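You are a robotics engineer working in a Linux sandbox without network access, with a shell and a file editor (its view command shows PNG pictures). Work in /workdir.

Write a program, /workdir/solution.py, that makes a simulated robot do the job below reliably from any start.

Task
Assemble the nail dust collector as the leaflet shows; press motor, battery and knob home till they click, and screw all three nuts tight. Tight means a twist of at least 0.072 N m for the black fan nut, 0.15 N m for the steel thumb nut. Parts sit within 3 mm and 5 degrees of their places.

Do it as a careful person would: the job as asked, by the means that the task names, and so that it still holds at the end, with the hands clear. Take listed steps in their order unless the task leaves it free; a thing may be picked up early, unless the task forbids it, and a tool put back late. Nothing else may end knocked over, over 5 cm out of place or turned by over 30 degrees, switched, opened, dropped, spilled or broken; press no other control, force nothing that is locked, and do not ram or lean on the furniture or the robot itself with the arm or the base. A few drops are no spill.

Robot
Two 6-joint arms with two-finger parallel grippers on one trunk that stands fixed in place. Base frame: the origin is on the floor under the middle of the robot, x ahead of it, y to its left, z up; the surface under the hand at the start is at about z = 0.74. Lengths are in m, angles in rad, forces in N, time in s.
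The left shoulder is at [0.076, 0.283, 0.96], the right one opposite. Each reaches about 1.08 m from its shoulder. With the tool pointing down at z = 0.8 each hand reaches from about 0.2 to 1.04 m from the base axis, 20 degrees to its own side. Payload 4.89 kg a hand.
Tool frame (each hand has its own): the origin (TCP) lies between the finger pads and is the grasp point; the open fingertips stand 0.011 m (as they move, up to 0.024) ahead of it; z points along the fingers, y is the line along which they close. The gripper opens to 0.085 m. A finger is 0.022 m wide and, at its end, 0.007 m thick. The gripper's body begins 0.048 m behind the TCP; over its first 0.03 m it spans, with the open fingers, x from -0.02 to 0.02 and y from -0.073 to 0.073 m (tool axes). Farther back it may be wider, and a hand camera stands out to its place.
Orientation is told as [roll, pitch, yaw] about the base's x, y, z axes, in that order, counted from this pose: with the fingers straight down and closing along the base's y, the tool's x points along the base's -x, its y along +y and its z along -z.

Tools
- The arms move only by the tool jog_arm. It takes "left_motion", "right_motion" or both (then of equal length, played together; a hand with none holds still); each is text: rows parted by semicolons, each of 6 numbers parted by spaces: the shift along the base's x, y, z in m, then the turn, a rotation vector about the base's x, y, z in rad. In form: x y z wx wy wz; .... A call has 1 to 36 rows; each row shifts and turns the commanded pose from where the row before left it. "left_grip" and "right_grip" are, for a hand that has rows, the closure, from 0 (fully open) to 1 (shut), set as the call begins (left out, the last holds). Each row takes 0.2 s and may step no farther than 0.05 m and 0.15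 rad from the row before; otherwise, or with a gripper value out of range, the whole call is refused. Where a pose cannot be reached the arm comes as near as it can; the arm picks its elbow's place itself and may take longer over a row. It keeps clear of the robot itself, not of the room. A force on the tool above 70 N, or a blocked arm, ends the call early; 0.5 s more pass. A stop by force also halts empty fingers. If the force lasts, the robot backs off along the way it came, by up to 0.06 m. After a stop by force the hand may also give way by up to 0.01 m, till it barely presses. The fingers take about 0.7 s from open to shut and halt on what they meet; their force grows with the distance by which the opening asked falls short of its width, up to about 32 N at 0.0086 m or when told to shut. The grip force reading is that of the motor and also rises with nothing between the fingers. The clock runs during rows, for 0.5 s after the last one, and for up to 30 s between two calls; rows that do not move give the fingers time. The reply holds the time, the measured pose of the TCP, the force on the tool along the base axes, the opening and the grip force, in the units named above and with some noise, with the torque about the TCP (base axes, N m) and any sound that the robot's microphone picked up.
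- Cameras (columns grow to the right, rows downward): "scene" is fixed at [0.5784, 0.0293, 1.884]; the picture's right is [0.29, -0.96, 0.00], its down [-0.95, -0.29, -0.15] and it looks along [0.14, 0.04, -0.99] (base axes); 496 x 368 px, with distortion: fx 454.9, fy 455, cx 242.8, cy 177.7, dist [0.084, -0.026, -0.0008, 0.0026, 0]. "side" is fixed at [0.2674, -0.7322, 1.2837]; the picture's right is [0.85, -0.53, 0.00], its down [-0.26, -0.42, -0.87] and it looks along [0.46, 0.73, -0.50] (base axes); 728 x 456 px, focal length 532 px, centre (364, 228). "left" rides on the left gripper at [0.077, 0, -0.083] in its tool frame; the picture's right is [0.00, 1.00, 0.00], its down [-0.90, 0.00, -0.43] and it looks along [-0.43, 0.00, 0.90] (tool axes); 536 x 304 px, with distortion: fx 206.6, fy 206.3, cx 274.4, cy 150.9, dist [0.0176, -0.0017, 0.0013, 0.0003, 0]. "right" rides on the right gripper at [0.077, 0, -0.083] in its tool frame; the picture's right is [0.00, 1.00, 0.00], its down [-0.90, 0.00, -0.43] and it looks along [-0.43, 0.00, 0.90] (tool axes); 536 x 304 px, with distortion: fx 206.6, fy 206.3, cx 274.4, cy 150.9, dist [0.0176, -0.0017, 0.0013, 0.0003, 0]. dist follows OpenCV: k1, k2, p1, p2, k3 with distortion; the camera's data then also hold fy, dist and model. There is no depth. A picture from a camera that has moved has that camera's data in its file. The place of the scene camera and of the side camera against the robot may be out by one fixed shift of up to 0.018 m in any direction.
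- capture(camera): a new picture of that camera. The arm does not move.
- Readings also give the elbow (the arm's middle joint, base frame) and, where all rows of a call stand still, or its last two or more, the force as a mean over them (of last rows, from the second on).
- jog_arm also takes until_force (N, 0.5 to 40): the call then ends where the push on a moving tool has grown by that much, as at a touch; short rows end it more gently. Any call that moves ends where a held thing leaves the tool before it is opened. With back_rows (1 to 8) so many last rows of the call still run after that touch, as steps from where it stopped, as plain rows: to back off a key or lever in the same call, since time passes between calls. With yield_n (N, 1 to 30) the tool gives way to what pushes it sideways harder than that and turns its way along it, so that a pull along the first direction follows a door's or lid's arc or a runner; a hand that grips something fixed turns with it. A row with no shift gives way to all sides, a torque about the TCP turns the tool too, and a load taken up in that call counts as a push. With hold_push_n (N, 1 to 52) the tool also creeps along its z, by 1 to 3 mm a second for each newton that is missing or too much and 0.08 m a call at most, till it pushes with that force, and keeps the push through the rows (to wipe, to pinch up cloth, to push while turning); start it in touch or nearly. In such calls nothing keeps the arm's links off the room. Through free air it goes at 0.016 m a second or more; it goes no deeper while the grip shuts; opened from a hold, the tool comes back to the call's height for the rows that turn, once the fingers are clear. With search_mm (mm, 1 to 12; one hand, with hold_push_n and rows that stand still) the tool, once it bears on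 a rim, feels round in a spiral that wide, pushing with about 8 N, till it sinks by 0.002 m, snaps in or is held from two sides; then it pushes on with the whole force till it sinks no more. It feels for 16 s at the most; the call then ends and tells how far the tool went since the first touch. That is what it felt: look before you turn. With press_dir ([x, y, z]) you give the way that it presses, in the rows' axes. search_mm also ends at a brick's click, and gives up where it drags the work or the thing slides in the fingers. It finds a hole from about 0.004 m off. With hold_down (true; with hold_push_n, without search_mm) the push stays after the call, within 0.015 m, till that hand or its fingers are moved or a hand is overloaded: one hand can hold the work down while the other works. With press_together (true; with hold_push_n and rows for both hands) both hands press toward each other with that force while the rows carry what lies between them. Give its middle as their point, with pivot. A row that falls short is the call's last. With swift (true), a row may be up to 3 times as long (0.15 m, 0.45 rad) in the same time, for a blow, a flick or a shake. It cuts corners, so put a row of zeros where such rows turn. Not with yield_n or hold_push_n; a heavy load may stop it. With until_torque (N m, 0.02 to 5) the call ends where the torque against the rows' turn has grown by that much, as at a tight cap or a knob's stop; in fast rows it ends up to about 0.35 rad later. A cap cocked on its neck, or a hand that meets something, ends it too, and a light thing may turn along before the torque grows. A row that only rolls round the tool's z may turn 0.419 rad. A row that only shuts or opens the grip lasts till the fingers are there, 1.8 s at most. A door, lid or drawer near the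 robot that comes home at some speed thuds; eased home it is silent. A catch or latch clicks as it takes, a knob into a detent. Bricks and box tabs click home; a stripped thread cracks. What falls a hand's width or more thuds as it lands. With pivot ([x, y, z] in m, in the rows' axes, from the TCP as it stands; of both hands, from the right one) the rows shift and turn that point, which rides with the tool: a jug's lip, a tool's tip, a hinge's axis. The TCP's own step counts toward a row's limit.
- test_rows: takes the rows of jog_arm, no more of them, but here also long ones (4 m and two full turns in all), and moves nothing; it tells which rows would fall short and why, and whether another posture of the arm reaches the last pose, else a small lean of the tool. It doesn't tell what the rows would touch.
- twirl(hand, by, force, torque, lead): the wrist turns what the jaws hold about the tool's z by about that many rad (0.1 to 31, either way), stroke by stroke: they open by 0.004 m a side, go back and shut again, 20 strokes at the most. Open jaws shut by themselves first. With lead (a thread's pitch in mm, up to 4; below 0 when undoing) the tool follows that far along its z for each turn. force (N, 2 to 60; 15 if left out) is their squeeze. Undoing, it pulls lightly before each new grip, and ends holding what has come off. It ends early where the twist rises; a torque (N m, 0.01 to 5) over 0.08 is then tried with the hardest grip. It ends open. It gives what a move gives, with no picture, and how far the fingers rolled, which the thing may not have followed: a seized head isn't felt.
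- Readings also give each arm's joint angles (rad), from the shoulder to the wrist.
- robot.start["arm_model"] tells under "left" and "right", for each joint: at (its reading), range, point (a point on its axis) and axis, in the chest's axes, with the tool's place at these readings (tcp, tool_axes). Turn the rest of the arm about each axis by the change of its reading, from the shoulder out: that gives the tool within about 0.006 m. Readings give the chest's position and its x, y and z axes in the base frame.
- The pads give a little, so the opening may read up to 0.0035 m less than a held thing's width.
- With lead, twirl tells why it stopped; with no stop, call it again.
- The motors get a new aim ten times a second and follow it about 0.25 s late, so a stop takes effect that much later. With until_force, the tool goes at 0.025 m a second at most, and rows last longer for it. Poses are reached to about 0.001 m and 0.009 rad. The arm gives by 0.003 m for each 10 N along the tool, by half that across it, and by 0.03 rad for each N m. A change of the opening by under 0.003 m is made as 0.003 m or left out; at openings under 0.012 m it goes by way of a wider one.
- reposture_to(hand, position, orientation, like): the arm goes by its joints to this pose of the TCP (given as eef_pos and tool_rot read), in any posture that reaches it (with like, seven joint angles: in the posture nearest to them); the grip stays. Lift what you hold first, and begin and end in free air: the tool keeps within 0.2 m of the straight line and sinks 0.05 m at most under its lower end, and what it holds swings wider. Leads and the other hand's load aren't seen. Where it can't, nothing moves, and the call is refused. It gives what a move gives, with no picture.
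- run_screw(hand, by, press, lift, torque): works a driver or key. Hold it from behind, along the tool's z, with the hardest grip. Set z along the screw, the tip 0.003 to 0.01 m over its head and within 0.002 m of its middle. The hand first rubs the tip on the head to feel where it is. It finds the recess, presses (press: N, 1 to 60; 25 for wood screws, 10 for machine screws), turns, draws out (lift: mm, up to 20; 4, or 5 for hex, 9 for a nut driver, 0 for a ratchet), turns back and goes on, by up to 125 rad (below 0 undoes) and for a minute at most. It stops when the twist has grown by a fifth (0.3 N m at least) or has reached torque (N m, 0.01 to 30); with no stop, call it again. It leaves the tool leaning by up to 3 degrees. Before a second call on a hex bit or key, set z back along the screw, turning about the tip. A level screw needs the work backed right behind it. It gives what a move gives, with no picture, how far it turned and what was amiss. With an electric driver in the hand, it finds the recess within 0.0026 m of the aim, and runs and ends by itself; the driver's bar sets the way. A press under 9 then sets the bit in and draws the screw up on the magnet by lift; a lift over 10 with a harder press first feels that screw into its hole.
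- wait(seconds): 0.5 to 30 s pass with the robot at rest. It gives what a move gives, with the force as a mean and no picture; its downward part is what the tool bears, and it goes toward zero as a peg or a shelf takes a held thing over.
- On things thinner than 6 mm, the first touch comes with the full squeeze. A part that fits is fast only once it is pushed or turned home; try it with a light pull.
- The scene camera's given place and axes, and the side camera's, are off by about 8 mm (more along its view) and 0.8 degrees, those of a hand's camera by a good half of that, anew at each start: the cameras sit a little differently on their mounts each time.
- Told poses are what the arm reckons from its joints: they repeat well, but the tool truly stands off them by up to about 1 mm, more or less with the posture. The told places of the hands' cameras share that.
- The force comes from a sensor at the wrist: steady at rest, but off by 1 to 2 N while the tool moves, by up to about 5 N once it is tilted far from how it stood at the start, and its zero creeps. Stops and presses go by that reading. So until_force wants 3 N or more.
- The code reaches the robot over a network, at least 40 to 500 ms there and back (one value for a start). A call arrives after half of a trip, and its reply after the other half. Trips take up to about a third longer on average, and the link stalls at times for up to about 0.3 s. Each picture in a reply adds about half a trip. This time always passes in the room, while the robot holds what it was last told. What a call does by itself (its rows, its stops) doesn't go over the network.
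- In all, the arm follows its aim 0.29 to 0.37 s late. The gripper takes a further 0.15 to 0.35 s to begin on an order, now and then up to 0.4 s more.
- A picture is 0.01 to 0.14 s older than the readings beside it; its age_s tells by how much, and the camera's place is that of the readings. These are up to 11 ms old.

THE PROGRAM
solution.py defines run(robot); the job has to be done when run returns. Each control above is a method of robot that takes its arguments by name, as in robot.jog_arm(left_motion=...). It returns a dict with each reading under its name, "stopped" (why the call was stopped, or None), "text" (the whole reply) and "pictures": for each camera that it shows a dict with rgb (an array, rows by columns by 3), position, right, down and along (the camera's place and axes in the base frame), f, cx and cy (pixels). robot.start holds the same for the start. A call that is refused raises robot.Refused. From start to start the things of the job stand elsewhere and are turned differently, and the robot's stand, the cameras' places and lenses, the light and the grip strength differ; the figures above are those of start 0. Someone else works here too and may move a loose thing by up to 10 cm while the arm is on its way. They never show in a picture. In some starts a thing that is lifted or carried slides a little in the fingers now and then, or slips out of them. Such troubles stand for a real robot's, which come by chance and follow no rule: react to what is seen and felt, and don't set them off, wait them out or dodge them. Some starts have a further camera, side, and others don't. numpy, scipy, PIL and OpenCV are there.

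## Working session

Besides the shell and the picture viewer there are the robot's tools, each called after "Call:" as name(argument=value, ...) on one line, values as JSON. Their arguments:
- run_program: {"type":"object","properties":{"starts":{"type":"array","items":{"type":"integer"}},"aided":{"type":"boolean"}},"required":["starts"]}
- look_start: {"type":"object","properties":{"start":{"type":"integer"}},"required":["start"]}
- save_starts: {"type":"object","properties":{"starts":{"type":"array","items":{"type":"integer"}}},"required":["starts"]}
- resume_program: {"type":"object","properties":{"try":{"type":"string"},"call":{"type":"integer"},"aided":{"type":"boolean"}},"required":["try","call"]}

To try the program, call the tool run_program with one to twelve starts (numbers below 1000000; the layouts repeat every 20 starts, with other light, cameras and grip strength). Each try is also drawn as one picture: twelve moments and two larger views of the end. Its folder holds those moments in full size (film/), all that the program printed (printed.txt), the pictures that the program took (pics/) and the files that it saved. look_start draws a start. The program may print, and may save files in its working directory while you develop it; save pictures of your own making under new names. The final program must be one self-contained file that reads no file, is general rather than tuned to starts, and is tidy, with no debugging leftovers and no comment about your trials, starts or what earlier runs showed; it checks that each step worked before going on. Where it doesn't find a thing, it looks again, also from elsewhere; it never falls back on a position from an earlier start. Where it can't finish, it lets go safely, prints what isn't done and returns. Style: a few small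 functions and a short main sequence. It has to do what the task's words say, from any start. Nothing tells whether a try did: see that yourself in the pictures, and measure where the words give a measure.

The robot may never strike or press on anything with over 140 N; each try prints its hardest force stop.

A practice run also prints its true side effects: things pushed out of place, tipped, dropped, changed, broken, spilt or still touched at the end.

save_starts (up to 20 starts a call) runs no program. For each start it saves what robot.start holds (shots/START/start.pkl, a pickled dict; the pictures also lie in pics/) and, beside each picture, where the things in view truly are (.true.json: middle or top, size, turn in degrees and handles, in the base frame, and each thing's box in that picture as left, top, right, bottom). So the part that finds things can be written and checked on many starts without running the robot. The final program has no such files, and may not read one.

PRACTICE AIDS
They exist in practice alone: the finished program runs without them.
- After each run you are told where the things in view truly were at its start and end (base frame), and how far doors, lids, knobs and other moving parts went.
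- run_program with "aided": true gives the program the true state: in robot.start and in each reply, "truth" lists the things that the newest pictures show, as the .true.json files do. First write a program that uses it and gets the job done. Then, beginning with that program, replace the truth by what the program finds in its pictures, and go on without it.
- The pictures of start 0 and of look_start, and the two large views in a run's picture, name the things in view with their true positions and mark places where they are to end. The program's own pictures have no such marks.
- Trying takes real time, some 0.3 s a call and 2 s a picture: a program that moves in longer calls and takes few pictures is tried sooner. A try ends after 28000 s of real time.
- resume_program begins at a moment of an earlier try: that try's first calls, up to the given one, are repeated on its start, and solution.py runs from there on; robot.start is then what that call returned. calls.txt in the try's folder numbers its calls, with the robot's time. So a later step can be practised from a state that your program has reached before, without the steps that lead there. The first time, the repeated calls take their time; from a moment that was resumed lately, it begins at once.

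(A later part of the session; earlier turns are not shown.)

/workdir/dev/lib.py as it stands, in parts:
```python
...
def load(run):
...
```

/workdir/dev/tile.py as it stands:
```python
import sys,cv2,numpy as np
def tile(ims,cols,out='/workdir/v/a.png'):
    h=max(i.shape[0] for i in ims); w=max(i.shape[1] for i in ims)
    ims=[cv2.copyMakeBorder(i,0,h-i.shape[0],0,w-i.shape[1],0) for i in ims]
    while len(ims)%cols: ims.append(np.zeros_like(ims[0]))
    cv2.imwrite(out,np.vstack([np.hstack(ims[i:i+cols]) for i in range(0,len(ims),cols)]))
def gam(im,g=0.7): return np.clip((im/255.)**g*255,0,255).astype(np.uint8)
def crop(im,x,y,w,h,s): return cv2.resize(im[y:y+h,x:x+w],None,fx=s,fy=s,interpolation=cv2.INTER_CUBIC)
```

```bash
cd /workdir && cat dev/debug.py dev/lib.py; cat /tmp/s.py /tmp/c.py /tmp/g.py; ls; ls tries 2>/dev/null | tail -30
```

```text
# ================= development logging only
import pickle, time, traceback, re
np.set_printoptions(suppress=True,precision=1,linewidth=170)
NOW=[0.]; NV=[0]; TRUTH={}; NCALL=[0]; LOGF=open('log.txt','w')
def log(*a): print('%d@%.0f'%(NCALL[0],NOW[0]),*a,file=LOGF,flush=True)
def fmt(p): return '%s y%.1f t%.1f'%(p.p*1e3,np.degrees(p.yaw),np.degrees(p.tilt))
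def th(t): return 'None' if t is None else '%s %s s%.2f'%(t.kind.name,fmt(t.pose),t.score)
class Spy:
    def __init__(s,r): s.r=r
    def __getattr__(s,k): return getattr(s.r,k)
    def capture(s,**kw):
        NCALL[0]+=1; r=s.r.capture(**kw); s.last=r; return r
    def jog_arm(s,**kw):
        NCALL[0]+=1
        try: r=s.r.jog_arm(**kw)
        except Exception as e: log('REFUSED',e,str(kw)[:300]); raise
        NOW[0]=r['time_s']; side='left' if 'left_motion' in kw else 'right'; o={k:v for k,v in kw.items() if 'motion' not in k and 'grip' not in k}
        if o or r['stopped'] or r.get('heard'):
            extra=[l for l in r['text'].split('\n') if 'went since' in l]
            log('   ',side[0],o,np.array(r[side+'_eef_pos'])*1e3,'yaw %.2f'%r[side+'_tool_rot'][2],'F',np.array(r[side+'_wrist_force']),'T',np.array(r[side+'_wrist_torque'])*100,'w %.1f ff %.0f'%(r[side+'_grip_width']*1e3,r[side+'_finger_force']),'HEARD '+str(r['heard']) if r.get('heard') else '',re.sub(r'stopped in row (\d+) \(.*?\): ',r'r\1 ',re.sub('the force on the tool changed.*','touch',re.sub('the torque grew.*','torque',r['stopped'] or '')))[:110],*extra)
        return r
_look=Hand.look
def look(self):
    v=_look(self); v.n=NV[0]; NV[0]+=1
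    pickle.dump(dict(rgb=v.rgb,told=(v.told.p,v.told.R),f=v.f,centre=v.centre,dist=v.dist,opening=self.opening,side=self.side,mount=(self.mount.p,self.mount.R),time=NOW[0],call=NCALL[0],truth=self.robot.last.get('truth'),load=self.load and (self.load.kind.name,self.load.pose.p,self.load.pose.R)),open('view%03d.pkl'%v.n,'wb'))
    return v
Hand.look=look
_tinit=Trouble.__init__
def tinit(s,*a): _tinit(s,*a); log('TROUBLE',*a); print('%d@%.0f TROUBLE'%(NCALL[0],NOW[0]),str(a[0])[:90])
Trouble.__init__=tinit
def spy(owner,name,before=None,after=None):
    f=owner[name] if isinstance(owner,dict) else getattr(owner,name)
    def g(*a,**k):
        if before: log(name,before(*a,**k))
        t0=time.process_time(); r=f(*a,**k)
        if after: log(name,'->',after(r,*a,**k),'v%d cpu%.0f'%(NV[0]-1,time.process_time()-t0))
        return r
    owner.__setitem__(name,g) if isinstance(owner,dict) else setattr(owner,name,g)
G=globals()
spy(Bench,'find_housing',after=lambda r,b,h:th(b.housing))
spy(Bench,'calibrate',after=lambda r,b,h:'%s %s m%.2f mount %s %s'%(r,fmt(b.housing.pose),edge_match(b.housing.views,HOUSING,b.housing.pose),h.mount.p*1e3,turn_of(h.mount.R)*1e3))
spy(Bench,'refit_housing',after=lambda r,b,vs:'%s %s %s'%(r,fmt(b.housing.pose),['%.2f'%edge_match([v],b.housing.kind.shape,b.housing.pose) for v in vs]))
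spy(Bench,'take_stock',after=lambda r,b,vs:'\n      '.join(th(t) for t in [b.leaflet,*b.boards,*b.loose]))
spy(Bench,'inspect',after=lambda r,b,h,t:h.side+' '+th(r))
spy(Bench,'find_wall',after=lambda r,b,h:b.wall)
spy(Bench,'free_spot',after=lambda r,*a:r*1e3)
spy(G,'install',before=lambda b,s:'=========== '+s.name)
spy(G,'best_grasp',after=lambda r,b,h,s,t:'wall %.0f str %.0f %s head %.2f tilt %.2f w%.0f o%.0f room %s'%(min(999,(b.wall-h.leftmost(r[0]))*1e3),h.stretch(r[0])*1e3,r[0].p*1e3,heading(r[0].R),np.arccos(min(1,-r[0].R[2,2])),r[1]*1e3,r[2]*1e3,{x.kind.name:round(float(x.distance(r[0](hand_points(r[2]))).min()*1e3),1) for x in b.fixtures+b.loose if x is not t and x.distance(r[0](hand_points(r[2]))).min()<.015}))
spy(G,'take',after=lambda r,b,h,s,t:'w %.1f held %s'%(h.opening*1e3,fmt(Pose(np.zeros(3),DOWN)@h.load.pose)))
def _cl(h,v):
    S=h.load.kind.shape; was=v.tool@h.load.pose; fr=fit([v],S,was,FREELY); sl=fit([v],S,was,[0.15*MM,0.15*MM,5*MM,.003,.003,.003],(4,3,2,2))
    return 'v%d was %.2f slid %.2f dz %.1f free %.2f d %s t%.1f'%(v.n,edge_match([v],S,was),edge_match([v],S,sl),(sl.p[2]-was.p[2])*1e3,edge_match([v],S,fr),(fr.p-was.p)*1e3,np.degrees(fr.tilt))
spy(G,'check_load',before=_cl)
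spy(G,'bring_in',after=lambda r,b,h,s:'goal %s off %s'%(r.p*1e3,(h.pose.p-r.p)*1e3))
spy(G,'set_down',before=lambda b,h:h.side)
spy(G,'draw_near',after=lambda r,b:fmt(b.housing.pose))
_roll=Hand.roll; FELT=[]
def roll(s,a,**k):
    r=_roll(s,a,**k)
    if 0<a<.2 and not k: FELT.append(round(s.twist*100))
    return r
Hand.roll=roll
def _ti(r,h,s,z):
    o='%s zero %.3f %s'%(r,z,FELT); print(s.name,sorted(FELT)[-3:],end='; '); FELT.clear(); return o
spy(G,'tighten',after=_ti)
def _ip(r,b,h,s):
    seat,S,vs=b.seat(s),s.kind.shape,b.housing.views
    p=max((fit(vs,S,seat.turned(Z*y),FREELY) for y in (np.arange(0,.78,.15) if s.name=='impeller' else [0])),key=lambda p:edge_match(vs,S,p)); return '%s m%.2f'%(fmt(seat.inverse()@p),edge_match(vs,S,p))
spy(G,'in_place',after=_ip)
_run=run
def run(robot):
    try: _run(Spy(robot)); print('END %.0f s, %d calls, %d views'%(NOW[0],NCALL[0],NV[0]))
    except Exception: log(traceback.format_exc()); print(traceback.format_exc()[-600:])
import glob,pickle,sys
for _f in sorted(glob.glob('/workdir/src/[0-2]*.py')): exec(compile(open(_f).read(),_f,'exec'))
from tile import *
class E:
    def __init__(s,x=np.zeros(6)): s.mount=Pose(x[:3].copy(),turn(x[3:6]))
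def draw(v,shape,pose,s=4,half=None,col=(0,0,255)):
    idx=shape.visible(pose.inverse()(v.pose.p)); px=v.project(pose(shape.points[idx]))
    allp=v.project(pose(shape.corners)); c=(allp.min(0)+allp.max(0))/2
    if half is None: half=int((allp.max(0)-allp.min(0)).max()/2+8)
    x0,y0=(c-half).astype(int); 
    Mx=np.float32([[s,0,-x0*s],[0,s,-y0*s]]); im=cv2.warpAffine(gam(v.rgb[:,:,::-1]),Mx,(int(2*half*s),)*2,flags=cv2.INTER_CUBIC)
    for p in px: cv2.circle(im,tuple((((p-[x0,y0])*s)*16).astype(int).tolist()),12,col,-1,cv2.LINE_AA,4)
    return im
def drawn(v,shape,pose,size=330):
    allp=v.project(pose(shape.corners)); half=min(200,int((allp.max(0)-allp.min(0)).max()/2+8))
    return cv2.resize(draw(v,shape,pose,size/2/half,half),(size,size))
for _f in sorted(glob.glob('/workdir/src/[3-9]*.py')): exec(compile(open(_f).read(),_f,'exec'))
np.set_printoptions(suppress=True,precision=1,linewidth=170)
def fmt(p): return '%s y%.1f t%.1f'%(p.p*1e3,np.degrees(p.yaw),np.degrees(p.tilt))
def LV(run,n,eye=None):
    d=pickle.load(open(f'/workdir/runs/{run}/view{n:03d}.pkl','rb')); p,R=d['told']
    if eye is None: eye=E(); eye.mount=Pose(*d['mount'])
    v=View(dict(rgb=d['rgb'],position=p,right=R[:,0],down=R[:,1],along=R[:,2],f=d['f'][0],fy=d['f'][1],cx=d['centre'][0],cy=d['centre'][1],dist=d['dist']),eye); v.opening=d['opening']
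    v.tool=v.told@CAMERA.inverse(); v.side=d['side']; v.n=n
    for solid in finger_solids(v.opening): cv2.fillConvexPoly(v.free,cv2.convexHull(v.project(v.tool(solid)).astype(np.int32)),0)
    v.free[-len(v.free)//9:]=0
    v.free=cv2.erode(v.free,np.ones((5,5),np.uint8),borderValue=0)
    return v
def ortho(v,pose,z,w,h,s):
    Xg,Yg=np.meshgrid((np.arange(w)-w/2)*s,(h/2-np.arange(h))*s)
    return v.sample(v.rgb[:,:,::-1].copy(),v.project(pose(np.stack([Xg,Yg,0*Xg+z],-1).reshape(-1,3))).reshape(h,w,2))
import os
NAMES={'fan motor':'motor','fan impeller':'impeller','black fan nut':'fan_nut','pleated filter':'filter','copper grille':'grille','steel thumb nut':'thumb_nut','battery pack':'battery','wrist pad':'pad','speed knob':'knob','dust collector housing':'housing','dust collector leaflet':'leaflet','left dust collector parts board':'board','right dust collector parts board':'board'}
SURVEYS=sorted([os.path.basename(p) for p in glob.glob('/workdir/runs/01[03]_*')],key=lambda s:int(s.split('start')[1]))
def load(run):
    eyes={'left':E(),'right':E()}; vs=[]; T={}
    for f in sorted(glob.glob(f'/workdir/runs/{run}/view*.pkl')):
        d=pickle.load(open(f,'rb')); v=LV(run,int(f[-7:-4]),eyes[d['side']]); v.tag=d.get('tag'); vs.append(v)
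        for t in d.get('truth') or []:
            if t['name'] in NAMES:
                l=T.setdefault(NAMES[t['name']],[])
                if not any(np.linalg.norm(np.array(u['centre'])-t['centre'])<.005 for u in l): l.append(t)
    return vs,T,eyes
def tpose(t): return upright(*t['centre'][:2],t['foot_top_z'][0],np.radians(t['yaw']))
def calib(vs,T,eyes):
    for side,e in eyes.items():
        fit([v for v in vs if v.side==side and v.tag=='cal'],HOUSING,tpose(T['housing'][0]),[.01,.01,.0005,.002,.002,.1],reaches=(14,12,10,8,6,4,3,2,2,2),eye=e)
def loaded(run):
    vs,T,eyes=load(run)
    for k,(p,R) in pickle.load(open(f'/workdir/runs/{run}/mounts.pkl','rb')).items(): eyes[k].mount=Pose(p,R)
    return vs,T,eyes
def lpose(t): return upright(*t['centre'][:2],.74,np.radians(t['yaw']))@upright(0,-.0965,0)
from lib import *
import time
par=int(sys.argv[1])
for run in SURVEYS[par::2]:
    vs,T,eyes=loaded(run); t0=time.process_time()
    H=Thing(KINDS['housing'],tpose(T['housing'][0])); L=Thing(KINDS['leaflet'],lpose(T['leaflet'][0]))
    x,y,_=H.pose.p; area=[[x-.36,y-.68],[x+.28,y+.68]]
    sv=[v for v in vs if v.tool.p[2]>1.0 and v.tag!='cal']; loose=[]; out=[]
    for s in sorted(STEPS,key=lambda s:list(KINDS).index(s.name)):
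        t=recognise(sv,s.kind,area,[H,L,*loose],least=.22)
        if not t: out.append(s.name+' MISSING'); continue
        loose.append(t); e=min(np.linalg.norm(t.middle[:2]-u['centre'][:2]) for u in T[s.name])*1e3
        if e>4 or t.score<.45: out.append('%s err %.0f s%.2f at %s t%.0f'%(s.name,e,t.score,t.middle*1e3,np.degrees(t.pose.tilt))+(' true %s'%[(u['centre']) for u in T[s.name]] if e>4 else ''))
    print(int(run[-2:])%20,'%.0fs'%(time.process_time()-t0),' | '.join(out),flush=True)
from lib import *
import time
cv2.setNumThreads(1)
from collections import defaultdict
res=defaultdict(list); tm=defaultdict(float)
for run in SURVEYS[int(sys.argv[1])::2]:
    vs,T,eyes=loaded(run); H=tpose(T['housing'][0])
    for tag in sorted({v.tag for v in vs}-{'high','cal'}):
        name=tag[:-1]; k=KINDS[name]
        if name not in sys.argv[2:]: continue
        near=[v for v in vs if v.tag==tag][:3]; c=near[2].pose(Z*.23)
        t=min(T[name],key=lambda t:np.linalg.norm(c-t['centre']))
        taken=[Thing(KINDS['housing'],H),Thing(KINDS['leaflet'],lpose(T['leaflet'][0]))]+[Thing(KINDS[n],tpose(u)) for n,l in T.items() for u in l if u is not t and n not in('housing','leaflet','board')]
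        area=np.array(t['centre'][:2])+[[-.15,-.15],[.15,.15]]
        t0=time.time(); th=recognise(near,k,area,taken); tm[name]+=time.time()-t0
        bad=recognise(near,k,area,taken+[Thing(Kind('x',Shape([prism(disc(k.shape.radius*1e3+12),0,60)]),'white'),tpose(t))]) if k.shape.radius<.06 else None
        if not th: res[name].append(run[-2:]+' MISSING'); continue
        d=(th.middle-t['centre'])*1e3
        res[name].append('%s: %.2f%s d%.1f,%.1f t%.0f/%d'%(run[-2:],th.score,'/%.2f'%bad.score if bad else '',np.hypot(*d[:2]),d[2],np.degrees(th.pose.tilt),t['tilt']))
for k,l in res.items(): print(k,'%.1fs'%(tm[k]/10),' | '.join(l))
# grasp planning on truth for all layouts
from lib import *
import types
class R: pass
for run in [SURVEYS[i] for i in (9,11,15,17)]:
    vs,T,eyes=loaded(run)
    r=R(); r.start=pickle.load(open('shots/0/start.pkl','rb'))
    b=Bench(r); b.housing=Thing(KINDS['housing'],tpose(T['housing'][0]))
    b.leaflet=Thing(KINDS['leaflet'],lpose(T['leaflet'][0])); b.boards=[Thing(KINDS['board'],tpose(t)) for t in T['board']]
    b.wall=round((np.mean([t['centre'][1] for t in T['board']])+.01)/.05)*.05-.01+.602
    x,y,_=b.housing.pose.p; area=[[x-.36,y-.68],[x+.28,y+.68]]
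    sv=[v for v in vs if v.tool.p[2]>1.0 and v.tag!='cal']
    for s in sorted(STEPS,key=lambda s:list(KINDS).index(s.name)):
        b.loose+=filter(None,[recognise(sv,s.kind,area,[b.housing,b.leaflet,*b.loose])])
    out=[]
    for s in STEPS:
        ts=[t for t in b.loose if t.kind is s.kind]
        if not ts: out.append(s.name+' MISSING'); continue
        t=ts[0]; goal=tool_over(b.seat(s),s)
        h=min(b.hands,key=lambda hand: hand.stretch(Pose(t.middle,DOWN))+0.2*(hand.stretch(goal)>REACH))
        tool,w,o=best_grasp(b,h,s,t); wr=(b.wall-h.leftmost(tool))*1e3
        room=min(x.distance(tool(hand_points(o))).min() for x in b.fixtures+b.loose if x is not t)*1e3
        tl=np.arccos(min(1,-tool.R[2,2]))
        if wr<25 or h.stretch(tool)>.78 or h.stretch(goal)>.78 or room<3 or tl>.01: out.append('%s/%s t%.0f wall%.0f str%.0f/%.0f tilt%.2f room%.1f'%(s.name,h.side[0],np.degrees(t.pose.tilt),min(wr,99),h.stretch(tool)*1e3,h.stretch(goal)*1e3,tl,room))
        b.loose.remove(t)
    print(int(run[-2:])%20,' | '.join(out),flush=True)
__pycache__
dev
lg
mk
pics
py
runs
shots
solution.py
src
start0
v
```

```bash
cd /workdir && ls runs | tail -30; grep -h "left the tool\|leaves\|no longer" runs/015*/log.txt | cut -c1-260 | head; echo; for r in runs/015*; do echo $r $(grep -c "pop" $r/log.txt); done; grep -n "pop" runs/015_start41/log.txt runs/015_start43/log.txt runs/015_start45/log.txt | cut -c1-230 | head -20
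```

```text
011_start23
011_start26
011_start27
012_start10
013_start30
013_start31
013_start32
013_start33
013_start34
013_start35
013_start36
013_start37
013_start38
013_start39
014_start40
014_start42
014_start44
014_start46
015_start41
015_start43
015_start45
015_start47
015_start48
015_start49
015_start51
015_start55
015_start57
015_start58
015_start60
015_start62
78@132     l {} [542.2 420.8 896. ] yaw 1.41 F [0.4 0.1 0.7] T [-2.  3.  0.] w 0.0 ff 25  r8 the held thing left the tool; the commanded pose is now the measured one
250@497     r {} [ 646.4 -243.6  906.4] yaw -1.56 F [-0.1 -1.2  0.6] T [16. -5.  1.] w 0.0 ff 29  r8 the held thing left the tool; the commanded pose is now the measured one
296@590     r {} [ 647.5 -243.8  813.8] yaw -1.56 F [-0.3 -1.   0. ] T [11. -8. -2.] w 0.0 ff 28  r5 the held thing left the tool; the commanded pose is now the measured one
574@1236     r {} [ 654.4 -176.6  888.3] yaw -0.35 F [-0.8 -1.2  1.7] T [ 15. -15.   3.] w 0.0 ff 26 HEARD thud r8 the held thing left the tool; the commanded pose is now the measured one
156@253     l {} [503.4   3.1 822.1] yaw -0.02 F [ 0.2  0.2 -0.6] T [-1.  5. -1.] w 0.0 ff 30  r3 the held thing left the tool; the commanded pose is now the measured one
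462@894     l {} [620.1  10.3 885.8] yaw 0.98 F [ 0.  -0.2  0. ] T [ 5.  1. -1.] w 0.0 ff 30 HEARD thud r8 the held thing left the tool; the commanded pose is now the measured one
614@1216     l {} [776.7  20.5 888.2] yaw 2.35 F [ 0.2  0.2 -0.8] T [ 2.  6. -1.] w 0.0 ff 27  r4 the held thing left the tool; the commanded pose is now the measured one
145@243     l {} [800.7 249.5 885.7] yaw 0.67 F [-0.5 -0.4  0. ] T [ 4. -7.  1.] w 0.0 ff 20 HEARD thud r7 the held thing left the tool; the commanded pose is now the measured one
193@315     l {} [807.5 173.3 884.7] yaw 1.27 F [-0.8 -0.2 -0.1] T [  1. -11.   2.] w 0.0 ff 20 HEARD thud r9 the held thing left the tool; the commanded pose is now the measured one
77@132     l {} [554.4 372.3 798.6] yaw -0.77 F [ 0.2 -0.4 -0.3] T [ 6.  3. -2.] w 27.3 ff 0  r5 the held thing left the tool; the commanded pose is now the measured one

runs/015_start41 2
runs/015_start43 1
runs/015_start45 0
runs/015_start47 0
runs/015_start48 1
runs/015_start49 1
runs/015_start51 1
runs/015_start55 0
runs/015_start57 0
runs/015_start58 0
runs/015_start60 0
runs/015_start62 2
runs/015_start41/log.txt:52:141@236     l {'until_torque': 0.08} [780.3  69.4 813.7] yaw -2.35 F [-1.9  0.   2.9] T [19. -2.  3.] w 19.6 ff 37 HEARD pop 
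runs/015_start41/log.txt:55:153@260     l {'until_torque': 0.08} [780.7  69.5 810.4] yaw -2.35 F [ 0.  -0.1 -0.3] T [-1. -9.  2.] w 19.6 ff 38 HEARD pop 
runs/015_start43/log.txt:50:140@243     l {'hold_push_n': 5, 'search_mm': 4} [656.3 116.6 813.6] yaw 2.35 F [ 0.5 -0.8  2.5] T [-14.   2.   1.] w 19.6 ff 44 HEARD pop r10 it sank and bears again, or is held from two sides; the com
```

```bash
cd /workdir && cat > /tmp/n.py <<'E'
import json,glob,collections
c=collections.Counter()
for f in glob.glob('shots/*/pics/*scene.true.json'):
    d=json.load(open(f)); d=d if isinstance(d,list) else d.get('things',d)
    for t in d: c[t['name']]+=1
print(c)
E
python3 /tmp/n.py; ls shots | wc -l; grep -n "install" runs/015_start41/log.txt | cut -c1-80; cat runs/015_start41/printed.txt | tail -30
```

```text
Counter({'steel thumb nut': 40, 'dust collector housing': 20, 'fan impeller': 20, 'pleated filter': 20, 'copper grille': 20, 'wrist pad': 20, 'fan motor': 20, 'black fan nut': 20, 'battery pack': 20, 'speed knob': 20, 'right dust collector parts board': 20, 'left dust collector parts board': 20, 'dust collector leaflet': 8})
20
19:63@84 install =========== motor
31:91@144 install =========== impeller
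42:118@192 install =========== fan_nut
66:203@355 install =========== filter
76:230@399 install =========== grille
87:262@506 install =========== thumb_nut
109:349@693 install =========== thumb_nut
133:442@895 install =========== battery
147:476@967 install =========== pad
158:503@1018 install =========== knob
fan_nut [13, 13, 15]; thumb_nut [24, 28, 30]; thumb_nut [27, 33, 37]; END 1094 s, 539 calls, 106 views
```

```bash
cd /workdir && W=230 ./lg 015_start41 63 203; echo ------; W=230 ./lg 015_start43 118 200; for s in 48 49 62; do echo --- $s; grep -n -B1 -A3 "pop" runs/015_start$s/log.txt | sed "s/ cpu[0-9]*//; s/  */ /g" | cut -c1-200; done
```

```text
63@84 take_stock -> leaflet [929. -17. 746.] y-88.3 t0.6 s0.57
 board [ 773.3 -252.5 739.5] y0.0 t0.0 s0.67
 board [772.2 331.7 740. ] y0.0 t0.0 s0.68
 grille [ 813.2 -200.9 747.7] y89.9 t0.0 s0.76
 filter [910.1 441.4 747.9] y61.6 t5.7 s0.61
 impeller [834.4 263.7 748. ] y0.9 t0.0 s0.81
 pad [ 753. -342.4 748. ] y101.5 t0.0 s0.54
 battery [ 633.1 -280.9 745.1] y9.9 t19.7 s0.73
 motor [712.2 442.9 748. ] y-113.4 t0.0 s0.70
 knob [730. 382.7 748. ] y-0.1 t0.0 s0.71
 fan_nut [755.3 314.8 748. ] y171.3 t0.0 s0.78
 thumb_nut [ 498.9 -356.3 740. ] y-1.1 t0.0 s0.80
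 thumb_nut [ 651.2 -169.4 748. ] y-0.2 t0.0 s0.70 v27
63@84 draw_near -> [770.4 28.8 740. ] y-104.5 t0.0 v27
63@84 install =========== motor
69@106 inspect -> left motor [713.3 442.8 748.2] y-114.8 t0.0 s0.64 v30
69@106 best_grasp -> wall 50 str 543 [713.3 442.8 778.9] head -0.43 tilt 0.00 w38 o54 room {'board': 10.8} v30
74@113 l feel{6} [713.1 442.8 779.8] yaw -0.44 F [ 0. -0.5 0.3] T [ 5. -2. 3.] w 54.3 ff 0 
77@118 take -> w 38.0 held [ -0.3 -0. -31.4] y-90.0 t0.0 v31
81@125 check_load v32 was 0.28 slid 0.55 dz 1.5 free 0.58 d [0.5 0.4 2. ] t2.3
81@125 refit_housing -> True [770.5 28.9 740. ] y-104.5 t0.0 ['0.44', '0.68', '0.47', '0.67', '0.67'] v32
84@130 l feel{5} [781.2 69.7 781.6] yaw -0.25 F [-1. -0.1 0.6] T [ 7. -9. 1.] w 38.0 ff 37 r9 touch
84@130 bring_in -> goal [781.3 69.4 778.4] off [-0.1 0.3 3.2] v32
85@133 l {push 30} [781.6 69.8 777.7] yaw -0.26 F [-9.8 5.3 28. ] T [27. 2. -6.] w 38.0 ff 37 HEARD snap 
91@144 refit_housing -> True [770.7 29.1 740. ] y-104.5 t0.0 ['0.72', '0.65'] v34
91@144 in_place -> [-0.8 1. 1.3] y-0.9 t3.6 m0.68 v34
91@144 install =========== impeller
97@154 inspect -> left impeller [835.1 263.7 748.4] y0.7 t0.0 s0.75 v37
97@154 best_grasp -> wall 198 str 683 [835.1 263.7 786.2] head 0.01 tilt 0.00 w26 o42 room {} v37
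102@162 l feel{6} [835.1 263.8 786.1] yaw 0.01 F [0.2 0.4 0.5] T [-6. 0. 3.] w 42.0 ff 0 
105@166 take -> w 25.6 held [ -0.3 0. -37.6] y0.0 t0.0 v38
109@173 check_load v39 was 0.46 slid 0.50 dz 0.8 free 0.52 d [-0.4 0.1 1.1] t1.1
109@173 refit_housing -> True [770.7 29.1 740. ] y-104.5 t0.0 ['0.47', '0.74', '0.67'] v39
112@181 l feel{5} [781.7 69.5 794.7] yaw -0.26 F [-1.2 0.2 3.5] T [ 4. -7. 4.] w 25.6 ff 37 
112@181 bring_in -> goal [781.5 69.7 794.1] off [ 0.2 -0.2 0.6] v39
118@192 refit_housing -> True [770.6 29. 740. ] y-104.4 t0.0 ['0.68', '0.63'] v41
118@192 in_place -> [0.2 0.5 1.3] y-0.4 t0.3 m0.59 v41
118@192 install =========== fan_nut
124@202 inspect -> left fan_nut [756.3 314.7 748.1] y169.0 t0.0 s0.77 v44
124@202 best_grasp -> wall 154 str 594 [756.3 314.7 774.9] head 0.07 tilt 0.00 w20 o36 room {'board': 4.0} v44
129@210 l feel{6} [756.7 314.6 775.7] yaw 0.07 F [-0.2 -0.7 0.6] T [10. -6. 2.] w 35.6 ff 0 
132@215 take -> w 19.6 held [ -0.5 -0. -26.9] y165.0 t0.0 v45
136@223 check_load v46 was 0.23 slid 0.41 dz 0.8 free 0.50 d [-0.8 0.2 -0.6] t5.5
136@223 refit_housing -> True [770.5 29. 740. ] y-104.5 t0.0 ['0.54', '0.73', '0.67'] v46
139@229 l feel{5} [780.2 70.4 814.2] yaw 2.36 F [-0.2 -0.3 0.2] T [ 5. -2. 3.] w 19.6 ff 38 r11 touch
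139@229 bring_in -> goal [780.6 70.1 809.4] off [-0.4 0.3 4.8] v46
140@231 l {push 4} [780.2 70.4 814.2] yaw 2.36 F [-1.1 0.2 3.3] T [ 5. -2. 3.] w 19.6 ff 38 
141@236 l roll [780.3 69.4 813.7] yaw -2.35 F [-1.9 0. 2.9] T [19. -2. 3.] w 19.6 ff 37 HEARD pop 
142@238 l {} [780.3 69.3 813.8] yaw -2.35 F [-0.6 -0.5 -1.4] T [ 6. -12. 2.] w 27.6 ff 0 HEARD snap 
147@248 l roll [781. 70. 808.8] yaw -2.36 F [-0.1 -0.8 0.6] T [ 9. -7. 4.] w 19.6 ff 38 
153@260 l roll [780.7 69.5 810.4] yaw -2.35 F [ 0. -0.1 -0.3] T [-1. -9. 2.] w 19.6 ff 38 HEARD pop 
154@262 l {} [780.7 69.5 810.3] yaw -2.35 F [-0.4 0.1 0. ] T [-1. -7. 2.] w 27.6 ff 0 HEARD snap 
159@273 l roll [780.8 69.9 810.8] yaw -2.35 F [-0.3 -0.8 -1.1] T [ 12. -15. 3.] w 19.6 ff 37 
165@286 l roll [780.8 69.9 810.3] yaw -2.35 F [ 0.3 -0.1 0. ] T [4. 8. 0.] w 20.0 ff 38 
171@298 l roll [780.3 70. 810.2] yaw -2.35 F [0.2 0. 0. ] T [2. 1. 3.] w 20.0 ff 38 
177@311 l roll [780.9 70.6 810.2] yaw -2.35 F [-0.2 0.2 -0.3] T [ 6. -7. 1.] w 20.0 ff 38 
183@325 l roll [780.6 70. 810.5] yaw -2.35 F [-0.9 0.1 -0.6] T [ -2. -11. 3.] w 20.0 ff 38 
189@335 l roll [781. 70. 811.3] yaw 2.14 F [ 0. -0.1 -0.8] T [ 10. -11. -7.] w 20.0 ff 38 r3 torque
197@345 tighten -> True zero 0.010 [13, 10, 13, 15] v46
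203@355 refit_housing -> True [770.3 29. 740. ] y-104.3 t0.0 ['0.73', '0.71'] v48
203@355 in_place -> [-0.6 1.3 -0.8] y0.0 t6.2 m0.62 v48
203@355 install =========== filter
------
118@199 refit_housing -> True [660.7 76.3 740. ] y-84.1 t0.0 ['0.41', '0.51'] v41
118@199 in_place -> [-0.1 0.3 -1.2] y44.8 t1.2 m0.57 v41
118@199 install =========== fan_nut
124@209 inspect -> left fan_nut [613.1 434.3 748. ] y4.1 t0.0 s0.71 v44
124@209 best_grasp -> wall 108 str 441 [613.1 434.3 774.8] head 0.07 tilt 0.00 w20 o36 room {'board': 4.3} v44
129@217 l feel{6} [613.8 433.8 773.4] yaw 0.07 F [0.7 0.2 0.4] T [-3. 10. 3.] w 36.5 ff 0 
132@222 take -> w 19.6 held [ -0.5 -0. -26.6] y0.0 t0.0 v45
136@230 check_load v46 was 0.29 slid 0.41 dz 0.6 free 0.49 d [-0.1 -1.1 1.2] t6.1
136@230 refit_housing -> True [660.6 76.2 740. ] y-84.0 t0.0 ['0.19', '0.46', '0.55'] v46
139@235 l feel{5} [655.7 118.1 816. ] yaw 2.35 F [0.1 1.3 1.2] T [-4. 9. 2.] w 19.6 ff 44 r8 touch
140@243 l {push 5, 'search_mm': 4} [656.3 116.6 813.6] yaw 2.35 F [ 0.5 -0.8 2.5] T [-14. 2. 1.] w 19.6 ff 44 HEARD pop r10 it sank and bears again, or is held from two sides; the commanded pose is now the measured one the left to
140@243 bring_in -> goal [655.9 118.4 809.1] off [ 0.4 -1.8 4.5] v46
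141@246 l {push 4} [656. 116.9 813.6] yaw 2.35 F [ 1. -2.2 3.7] T [-17. 1. 0.] w 19.6 ff 44 
142@249 l roll [656.5 117.5 812.5] yaw -2.35 F [ 0.9 -0.1 4. ] T [ -3. -11. 2.] w 19.6 ff 44 
148@262 l roll [656.3 117.1 808.8] yaw -2.35 F [1.2 0.2 0.4] T [-9. -6. 2.] w 19.6 ff 44 
154@275 l roll [656.6 117.9 810.8] yaw -2.35 F [2.2 2.3 0. ] T [ 11. -15. 3.] w 19.6 ff 44 
160@288 l roll [656.7 117.7 811.1] yaw -2.35 F [2.7 2.6 2.7] T [15. -4. 1.] w 19.6 ff 43 
166@302 l roll [656.1 118.1 809.5] yaw -2.35 F [0. 2.6 0.5] T [17. 9. 2.] w 19.6 ff 44 
172@315 l roll [656.9 117.9 810.7] yaw -2.35 F [ 0. 3.2 -0.1] T [14. 2. 1.] w 19.6 ff 44 
178@328 l roll [656.6 117.7 810.7] yaw -2.35 F [3. 2.8 0.2] T [ 12. -12. 3.] w 19.6 ff 43 
184@340 l roll [656.8 117.7 810.9] yaw -2.35 F [0.6 3.2 2.9] T [17. 5. 6.] w 19.6 ff 44 
190@351 l roll [656.4 116.8 810.7] yaw 2.13 F [0.9 0.9 0.5] T [-10. 11. -8.] w 19.6 ff 44 r3 torque
198@364 tighten -> True zero 0.020 [1, 13, 14, 13] v46
--- 48
53-147@279 l {'until_torque': 0.08} [623.1 29.4 810.1] yaw -2.35 F [0.4 0.2 0.1] T [-1. 1. 0.] w 19.6 ff 36 
54:153@293 l {'until_torque': 0.08} [623.6 29.4 810.2] yaw -2.35 F [ 0.6 3.1 -0.2] T [ 5. -4. 0.] w 19.6 ff 36 HEARD pop 
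55-154@295 l {} [623.4 29.2 810.2] yaw -2.35 F [0.3 0.9 0. ] T [-12. 4. -1.] w 27.6 ff 0 HEARD snap 
56-159@307 l {'until_torque': 0.08} [623.3 29.1 810.9] yaw -2.35 F [ 0.8 3.3 -0.2] T [-7. -1. 2.] w 19.6 ff 35 
57-165@321 l {'until_torque': 0.08} [623. 28.9 810.2] yaw -2.35 F [ 0.1 0.6 -0.2] T [-6. 2. 0.] w 19.6 ff 36 
--- 49
76-211@337 l {'hold_push_n': 4} [704.4 15.6 813.2] yaw 2.35 F [-0.5 0.4 2.8] T [ 3. -3. 2.] w 19.6 ff 37 
77:212@340 l {'until_torque': 0.08} [704.4 15.8 812.5] yaw -2.35 F [0.5 0. 2.9] T [5. 6. 3.] w 19.6 ff 36 HEARD pop 
78-213@342 l {} [704.9 15.2 811.6] yaw -2.36 F [-0.2 0. 0.1] T [ 1. -1. 2.] w 27.6 ff 0 HEARD snap 
79-218@353 l {'until_torque': 0.08} [703.8 15.3 809.8] yaw -2.35 F [0.7 0.2 0.2] T [2. 5. 3.] w 19.6 ff 37 
80-224@365 l {'until_torque': 0.08} [704.1 15.3 810.2] yaw -2.35 F [ 0.7 0.2 -0.2] T [0. 5. 3.] w 19.6 ff 37 
--- 62
81-220@398 r {'hold_push_n': 4} [607.8 13.1 813.7] yaw 2.35 F [-1.8 -0.4 4.7] T [-17. 3. -2.] w 19.9 ff 41 
82:221@402 r {'until_torque': 0.08} [607.8 12.4 813.1] yaw -2.35 F [-1. -0.5 2.8] T [ 10. -25. 0.] w 19.9 ff 41 HEARD pop 
83-222@403 r {} [607.9 12.6 812.2] yaw -2.35 F [-1.2 -0.2 -0.1] T [ 2. -20. 0.] w 28.3 ff 0 HEARD snap 
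84-227@415 r {'until_torque': 0.08} [607.4 12.5 809.4] yaw -2.35 F [ 1.8 -0.9 -0.3] T [ -6. -38. -2.] w 19.5 ff 41 
85-233@428 r {'until_torque': 0.08} [607.3 12.3 810.6] yaw -2.35 F [-1.6 -3.2 1.3] T [ 7. -8. 1.] w 19.5 ff 41 
86:239@441 r {'until_torque': 0.08} [607.5 12.8 811. ] yaw -2.35 F [-0.8 -3. 0.3] T [ -8. -24. 0.] w 19.5 ff 41 HEARD pop 
87-240@443 r {} [607.4 13.2 811. ] yaw -2.35 F [-1.4 -0.7 -0.1] T [ 8. -23. -1.] w 27.3 ff 0 HEARD snap 
88-245@464 r {'until_torque': 0.08} [607.3 13.1 810.3] yaw -2.35 F [-1.3 -2.8 0.2] T [-13. -4. 1.] w 19.5 ff 40 
89-251@506 r {'until_torque': 0.08} [607.9 13.5 810.4] yaw -2.35 F [-0.6 -0.8 -0.4] T [ 8. -16. 1.] w 19.5 ff 41 
```

```bash
cd /workdir && W=230 ./lg 015_start43 198 208; cat runs/015_start43/printed.txt | tail; ls runs/015_start43 | grep -v view; sed -n 138,150p runs/015_start43/calls.txt | cut -c1-200; W=230 ./lg 015_start43 84 92; cat dev/exp5.py | head -40; grep -l twirl dev/*.py
```

```text
198@364 tighten -> True zero 0.020 [1, 13, 14, 13] v46
201@375 l {push 30} [656.4 116.7 809.5] yaw 2.17 F [-8. 3.4 30. ] T [ 9. 17. -1.] w 19.9 ff 44 HEARD snap 
207@388 refit_housing -> True [660.7 75.8 740. ] y-84.1 t0.0 ['0.45', '0.54'] v48
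207@388 in_place -> [-0.1 0.5 -0.3] y-0.3 t2.8 m0.65 v48
207@388 install =========== filter
fan_nut [13, 13, 14]; thumb_nut [30, 37, 44]; thumb_nut [25, 25, 33]; 486@1000 TROUBLE the pad has shifted in the fingers
572@1178 TROUBLE the knob has shifted in the fingers
END 1279 s, 617 calls, 120 views
calls.txt
film
film.png
log.txt
pics
printed.txt
solution.py
138 233.0 s jog_arm
139 235.2 s jog_arm
140 242.8 s jog_arm
141 245.6 s jog_arm
142 248.7 s jog_arm
143 251.1 s jog_arm
144 254.3 s jog_arm
145 255.4 s jog_arm
146 257.4 s jog_arm
147 258.6 s jog_arm
148 261.7 s jog_arm
149 263.7 s jog_arm
150 266.9 s jog_arm
84@138 l feel{5} [656.7 117.9 779.9] yaw 0.11 F [-0.1 0.4 0.6] T [-4. 4. 1.] w 38.0 ff 44 r9 touch
84@138 bring_in -> goal [656.7 118.1 777.9] off [-0. -0.2 2. ] v32
85@140 l {push 30} [656.2 118.2 777. ] yaw 0.10 F [-8.3 3.4 30.1] T [ 2. 20. -2.] w 38.0 ff 44 HEARD snap 
91@151 refit_housing -> True [660.8 76.4 740. ] y-84.2 t0.0 ['0.40', '0.50'] v34
91@151 in_place -> [ 0.3 0.3 -0.6] y0.1 t1.0 m0.73 v34
91@151 install =========== impeller

def roll(h,by,step=.4,**kw):
    n=math.ceil(abs(by)/step); ax=h.aim.R[:,2]
    return h.jog([np.r_[0,0,0,ax*by/n]]*n,**kw)
def tz(h): return h.reply[h.side+'_wrist_torque'][2]
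def zero(h,n=8):
    o=[]
    for i in range(n): h.jog([STILL]); o.append(tz(h))
    return np.mean(o),np.std(o)
def manual(h,w,lim=2.7,tq=.08):
    p0=h.pose.p.copy(); tot=0
    for k in range(12):
        y0=heading(h.pose.R)
        ok=roll(h,y0+lim,until_torque=tq); tot+=y0-heading(h.pose.R); show(h,'stroke %d tot %.1f'%(k,tot))
        if not ok: return
        h.jog([STILL]*2,w+.008); roll(h,-(lim-heading(h.aim.R)))
        h.go(Pose(p0-Z*(.0008*tot/2/np.pi+.0005),facing(lim)),rest=0); h.jog([STILL]*3,0)
def curve(h,w,n,step,rest=1):
    h.set_opening(w+.008); roll(h,-(1.5-heading(h.aim.R))); z=zero(h); h.set_opening(0); out=[]
    for k in range(n):
        h.jog([np.r_[0,0,0,h.aim.R[:,2]*step]]+[STILL]*rest); out.append(round(100*tz(h)))
    print('curve',step,'zero %.3f %.3f'%z,'ff',h.reply[h.side+'_finger_force'],out)
    out=[]
    for k in range(8): h.jog([STILL]); out.append(round(100*tz(h)))
    print('  hold',out)
def run(robot):
    R=Hand(robot,'right')
    manual(R,.024)
    curve(R,.024,30,.04)
    curve(R,.024,20,.1,0)
    twirl(R,by=3,force=60,torque=0.3); print(R.reply['text'][-200:])
    twirl(R,by=3,force=60,torque=0.16); print(R.reply['text'][-200:])
    curve(R,.024,24,-.04)
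    release(R,.036)
dev/exp1.py
dev/exp2.py
dev/exp4.py
dev/exp5.py
dev/exp_common.py
```

```bash
cd /workdir && W=200 ./lg 015_start41 262 442 | head -60; echo; W=200 ./lg 015_start49 440 620 | head -50
```

```text
262@506 refit_housing -> True [770.6 29. 740. ] y-104.4 t0.0 ['0.46', '0.44'] v64
262@506 in_place -> [ 0.1 0.5 -1.2] y0.1 t0.5 m0.66 v64
262@506 install =========== thumb_nut
268@518 inspect -> right thumb_nut [ 498.6 -356.1 740. ] y-0.3 t0.0 s0.55 v67
268@518 best_grasp -> wall 927 str 326 [ 498.6 -356.1 766.3] head -0.00 tilt 0.00 w24 o40 room {} v67
273@529 r feel{6} [ 498.5 -355.7 766.3] yaw -0.01 F [-0.6 0. 0.4] T [-3. -9. 1.] w 39.6 ff 0 
276@534 take -> w 24.1 held [ -0. 0. -26.1] y0.0 t0.0 v68
280@543 check_load v69 was 0.58 slid 0.58 dz 0.0 free 0.65 d [-0.7 0.4 -0.6] t1.9
280@543 refit_housing -> True [770.7 28.4 740. ] y-104.5 t0.0 ['0.51', '0.53', '0.61'] v69
283@550 r feel{5} [710.2 87.9 861.1] yaw 2.35 F [-0.9 -0.2 0.8] T [0. 0. 0.] w 23.7 ff 37 r10 touch
283@550 bring_in -> goal [710.5 87.3 856.1] off [-0.3 0.6 5. ] v69
284@552 r {push 4} [710.2 87.9 861.1] yaw 2.35 F [-4.4 -1.2 4.6] T [3. 1. 0.] w 23.7 ff 38 
285@556 r roll [709.9 87.8 860.3] yaw -2.36 F [-4. -0.7 2.6] T [ 1. -9. 3.] w 23.7 ff 38 
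291@571 r roll [710.7 88.5 856.6] yaw -2.35 F [-0.6 2. 0.3] T [ 9. -3. 2.] w 23.7 ff 38 
297@585 r roll [710.1 87.8 857. ] yaw -2.35 F [-1.3 -1.3 0.7] T [ 7. -6. 2.] w 23.7 ff 38 
303@599 r roll [710.4 87.9 857.3] yaw -2.35 F [-0.5 -0.2 -0.1] T [ 4. -9. 0.] w 23.7 ff 38 
309@614 r roll [710.5 88.2 857.4] yaw -2.35 F [-0.3 -0.3 0. ] T [ 0. -1. -2.] w 23.7 ff 38 
315@628 r roll [710.3 88.2 858. ] yaw -2.35 F [ 0. -0.5 0.3] T [ 7. -1. 2.] w 23.7 ff 38 
321@642 r roll [710. 87.8 857.4] yaw -2.35 F [-0.1 -0.3 0.4] T [ 3. -2. 3.] w 23.7 ff 37 
327@656 r roll [710.1 88. 857.6] yaw -2.35 F [-0.8 -0.9 -0.1] T [ 0. -18. 3.] w 23.7 ff 38 
333@668 r roll [710. 88.2 858.4] yaw 2.16 F [ 0.1 -0.6 -0.1] T [ 15. -20. -15.] w 23.7 ff 38 r3 torque
343@682 tighten -> True zero 0.000 [21, 8, 22, 24, 30, 28] v69
349@693 refit_housing -> True [770.6 28.6 740. ] y-104.5 t0.0 ['0.52', '0.56'] v71
349@693 in_place -> [-0.5 -0.5 -0.1] y0.8 t2.0 m0.73 v71
349@693 install =========== thumb_nut
354@705 refit_housing -> True [770.7 28.8 740. ] y-104.6 t0.0 ['0.60', '0.67'] v73
360@717 inspect -> left thumb_nut [ 651.6 -169.1 748.1] y1.3 t0.0 s0.58 v76
360@717 best_grasp -> wall 600 str 726 [ 651.6 -169.1 774.4] head 0.02 tilt 0.00 w24 o40 room {'board': 4.5} v76
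365@727 l feel{6} [ 651.9 -168.9 775.4] yaw 0.03 F [-0.2 0.7 -0.5] T [-11. -4. 4.] w 40.4 ff 0 
368@732 take -> w 24.1 held [ -0.4 0. -26. ] y0.0 t0.0 v77
372@741 check_load v78 was 0.54 slid 0.61 dz 0.5 free 0.61 d [-0.1 0.1 0.1] t0.6
372@741 refit_housing -> True [770.3 28.7 740. ] y-104.4 t0.0 ['0.54', '0.54', '0.60'] v78
375@747 l feel{5} [851.6 51.5 865.1] yaw 2.35 F [-0.3 -0.6 -0.6] T [10. -5. 1.] w 24.1 ff 37 r7 touch
376@751 l {push 5, 'search_mm': 4} [850.8 52.3 862.1] yaw 2.36 F [-0.2 0.6 0. ] T [-7. -8. 4.] w 24.1 ff 37 r10 it sank and bears again, or is held from two sides; the commanded pose is now the measur
376@751 bring_in -> goal [851.2 51.4 856. ] off [-0.4 0.9 6.1] v78
377@754 l {push 4} [850.9 52.1 862.1] yaw 2.35 F [-1. 0.3 4.5] T [ 1. -3. 5.] w 24.1 ff 38 
378@757 l roll [851. 51.5 861. ] yaw -2.35 F [-1. -1.2 2.8] T [ 3. -1. 6.] w 24.1 ff 38 
384@772 l roll [851. 51.7 855.3] yaw -2.36 F [ 0. -2.9 -0.5] T [ 2. -9. 6.] w 24.1 ff 38 
390@786 l roll [851.1 52. 856.7] yaw -2.35 F [-0.1 -0.2 -1.8] T [ 2. -4. 4.] w 24.1 ff 38 
396@801 l roll [851.5 52. 858.1] yaw -2.34 F [-0.5 0.4 -1.2] T [ -8. -13. 3.] w 24.1 ff 37 
402@816 l roll [851.7 52.3 857. ] yaw -2.35 F [-0.4 3.3 -0.3] T [ -7. -10. 5.] w 24.1 ff 38 
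408@830 l roll [851.3 52. 857.8] yaw -2.35 F [ 0. -0.4 -1.1] T [7. 0. 0.] w 24.1 ff 38 
414@844 l roll [851.4 52.1 857.6] yaw -2.35 F [-0.4 -0.5 -1.3] T [ 5. -9. 2.] w 24.1 ff 38 
420@859 l roll [851.2 51.9 857.7] yaw -2.35 F [-0.2 0. -0.8] T [ 2. -6. 6.] w 24.1 ff 38 
426@870 l roll [851.3 51.7 857.7] yaw 1.90 F [-0.1 -1.2 -0.4] T [ 4. -23. -2.] w 23.7 ff 37 r3 torque
436@884 tighten -> True zero 0.040 [15, 22, 20, 27, 33, 37] v78
442@895 refit_housing -> True [770.5 28.8 740. ] y-104.6 t0.0 ['0.59', '0.68'] v80
442@895 in_place -> [-0.9 -0.9 1.5] y0.6 t6.8 m0.52 v80
442@895 install =========== battery

446@862 refit_housing -> True [706. -26.1 740. ] y-87.3 t0.0 ['0.56', '0.57'] v99
452@874 inspect -> left thumb_nut [507.5 3.8 740. ] y149.1 t0.0 s0.74 v102
452@874 best_grasp -> wall 374 str 499 [507.5 3.8 766.3] head -0.02 tilt 0.00 w24 o40 room {} v102
457@884 l feel{6} [508.2 3.6 766.9] yaw -0.02 F [ 0.4 -0.1 0. ] T [ 5. 5. -2.] w 39.9 ff 0 
460@889 take -> w 23.4 held [ -0.1 0. -26.1] y150.0 t0.0 v103
462@894 l {} [620.1 10.3 885.8] yaw 0.98 F [ 0. -0.2 0. ] T [ 5. 1. -1.] w 0.0 ff 30 HEARD thud r8 the held thing left the tool; the commanded pose is now the measured one
462@894 TROUBLE the thumb_nut slipped out
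489@931 take_stock -> leaflet [879.7 -9.6 742. ] y-89.6 t2.2 s0.52
 board [ 722.7 -302.5 739.5] y-0.2 t0.0 s0.58
 board [722.6 282.5 739.7] y-0.1 t0.0 s0.67
 pad [ 794.4 -432.7 747.6] y52.2 t10.6 s0.56
 battery [ 621.7 -462.1 743.8] y26.5 t8.4 s0.81
 knob [673.5 163.2 748. ] y-0.8 t0.0 s0.71
 thumb_nut [559. 49.3 739.9] y-0.2 t0.0 s0.74 v115
494@946 refit_housing -> True [706. -26.1 740. ] y-87.4 t0.0 ['0.53', '0.55'] v117
500@958 inspect -> left thumb_nut [559.4 49.1 739.9] y0.7 t0.0 s0.68 v120
500@958 best_grasp -> wall 332 str 510 [559.4 49.1 766.3] head 0.01 tilt 0.00 w24 o40 room {} v120
505@967 l feel{6} [559.5 49.6 765.6] yaw 0.01 F [ 0.1 -0.1 0.5] T [ 5. 3. -1.] w 39.9 ff 0 
508@972 take -> w 24.1 held [ 0.2 -0. -26.1] y0.0 t0.0 v121
512@981 check_load v122 was 0.46 slid 0.50 dz 0.4 free 0.56 d [-0.7 0.8 -0.5] t4.0
512@981 refit_housing -> True [705.9 -26. 740. ] y-87.3 t0.0 ['0.63', '0.55', '0.55'] v122
515@988 l feel{5} [776.9 19.7 855.4] yaw 2.35 F [ 0.9 -0.7 1. ] T [12. 7. 1.] w 24.1 ff 37 r12 touch
515@988 bring_in -> goal [777. 19.2 856.1] off [-0.1 0.5 -0.7] v122
516@991 l {push 4} [776.9 19.7 855.4] yaw 2.35 F [ 0.4 -0.5 3.2] T [11. 9. 0.] w 24.1 ff 37 
517@994 l roll [776.7 19.4 854.6] yaw -2.36 F [0.4 0.5 3.4] T [5. 7. 1.] w 23.4 ff 37 
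523@1008 l roll [776.6 19.7 857.4] yaw -2.35 F [-0.4 -0.6 0.4] T [11. 2. 1.] w 23.4 ff 37 
529@1022 l roll [776.3 20.1 857.3] yaw -2.35 F [0.1 0.5 0.5] T [-2. 6. 0.] w 23.4 ff 37 
535@1036 l roll [776.6 20.2 857.7] yaw -2.35 F [ 0.2 -0.2 0.3] T [ 6. 2. -1.] w 23.4 ff 37 
541@1050 l roll [777. 20.1 857.5] yaw -2.35 F [ 0.4 -0.2 0. ] T [1. 8. 0.] w 23.4 ff 36 
547@1063 l roll [776.6 19.8 857.6] yaw -2.35 F [ 0.3 -0.4 0.1] T [ 9. 6. -1.] w 23.4 ff 36 
553@1077 l roll [776.7 19.6 857.9] yaw -2.35 F [-1.4 -2. 0.7] T [-3. 12. -2.] w 23.4 ff 37 
559@1090 l roll [776.7 19.7 857.7] yaw -2.35 F [0. 0.1 0.3] T [4. 6. 0.] w 23.4 ff 37 
565@1104 l roll [776.8 19.8 857.5] yaw -2.35 F [ 0.5 -0.3 0. ] T [ 4. 10. -1.] w 23.4 ff 37 
571@1118 l roll [776.8 19.8 858. ] yaw -2.35 F [ 0.6 -0.2 0.5] T [ 5. 10. -1.] w 23.4 ff 37 
577@1133 l roll [776.8 20.1 857.6] yaw -2.35 F [ 0.4 -0.2 -0.1] T [ 2. 0. -1.] w 23.4 ff 37 
583@1147 l roll [776.5 19.8 857.6] yaw -2.35 F [0.6 0. 0. ] T [1. 9. 1.] w 23.4 ff 37 
589@1161 l roll [777. 20. 857.6] yaw -2.35 F [ 0.9 -0.2 0.1] T [ 8. 16. 0.] w 23.4 ff 37 
595@1174 l roll [776.9 19.6 857.4] yaw -2.35 F [0. 0. 0.2] T [ 2. 2. -2.] w 23.4 ff 37 
601@1188 l roll [776.6 20. 857.7] yaw -2.35 F [-0.5 -0.1 0. ] T [ 1. 5. -3.] w 24.1 ff 37 
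607@1202 l roll [776.9 19.8 857.9] yaw -2.35 F [ 0.4 0. -0.3] T [ 3. 7. -1.] w 24.1 ff 37 
612@1212 TROUBLE the thumb_nut does not get tight
613@1214 set_down left
613@1214 free_spot -> [507.5 4. 740. ] v122
614@1216 l {} [776.7 20.5 888.2] yaw 2.35 F [ 0.2 0.2 -0.8] T [ 2. 6. -1.] w 0.0 ff 27 r4 the held thing left the tool; the commanded pose is now the measured one
614@1216 TROUBLE the thumb_nut slipped out
```

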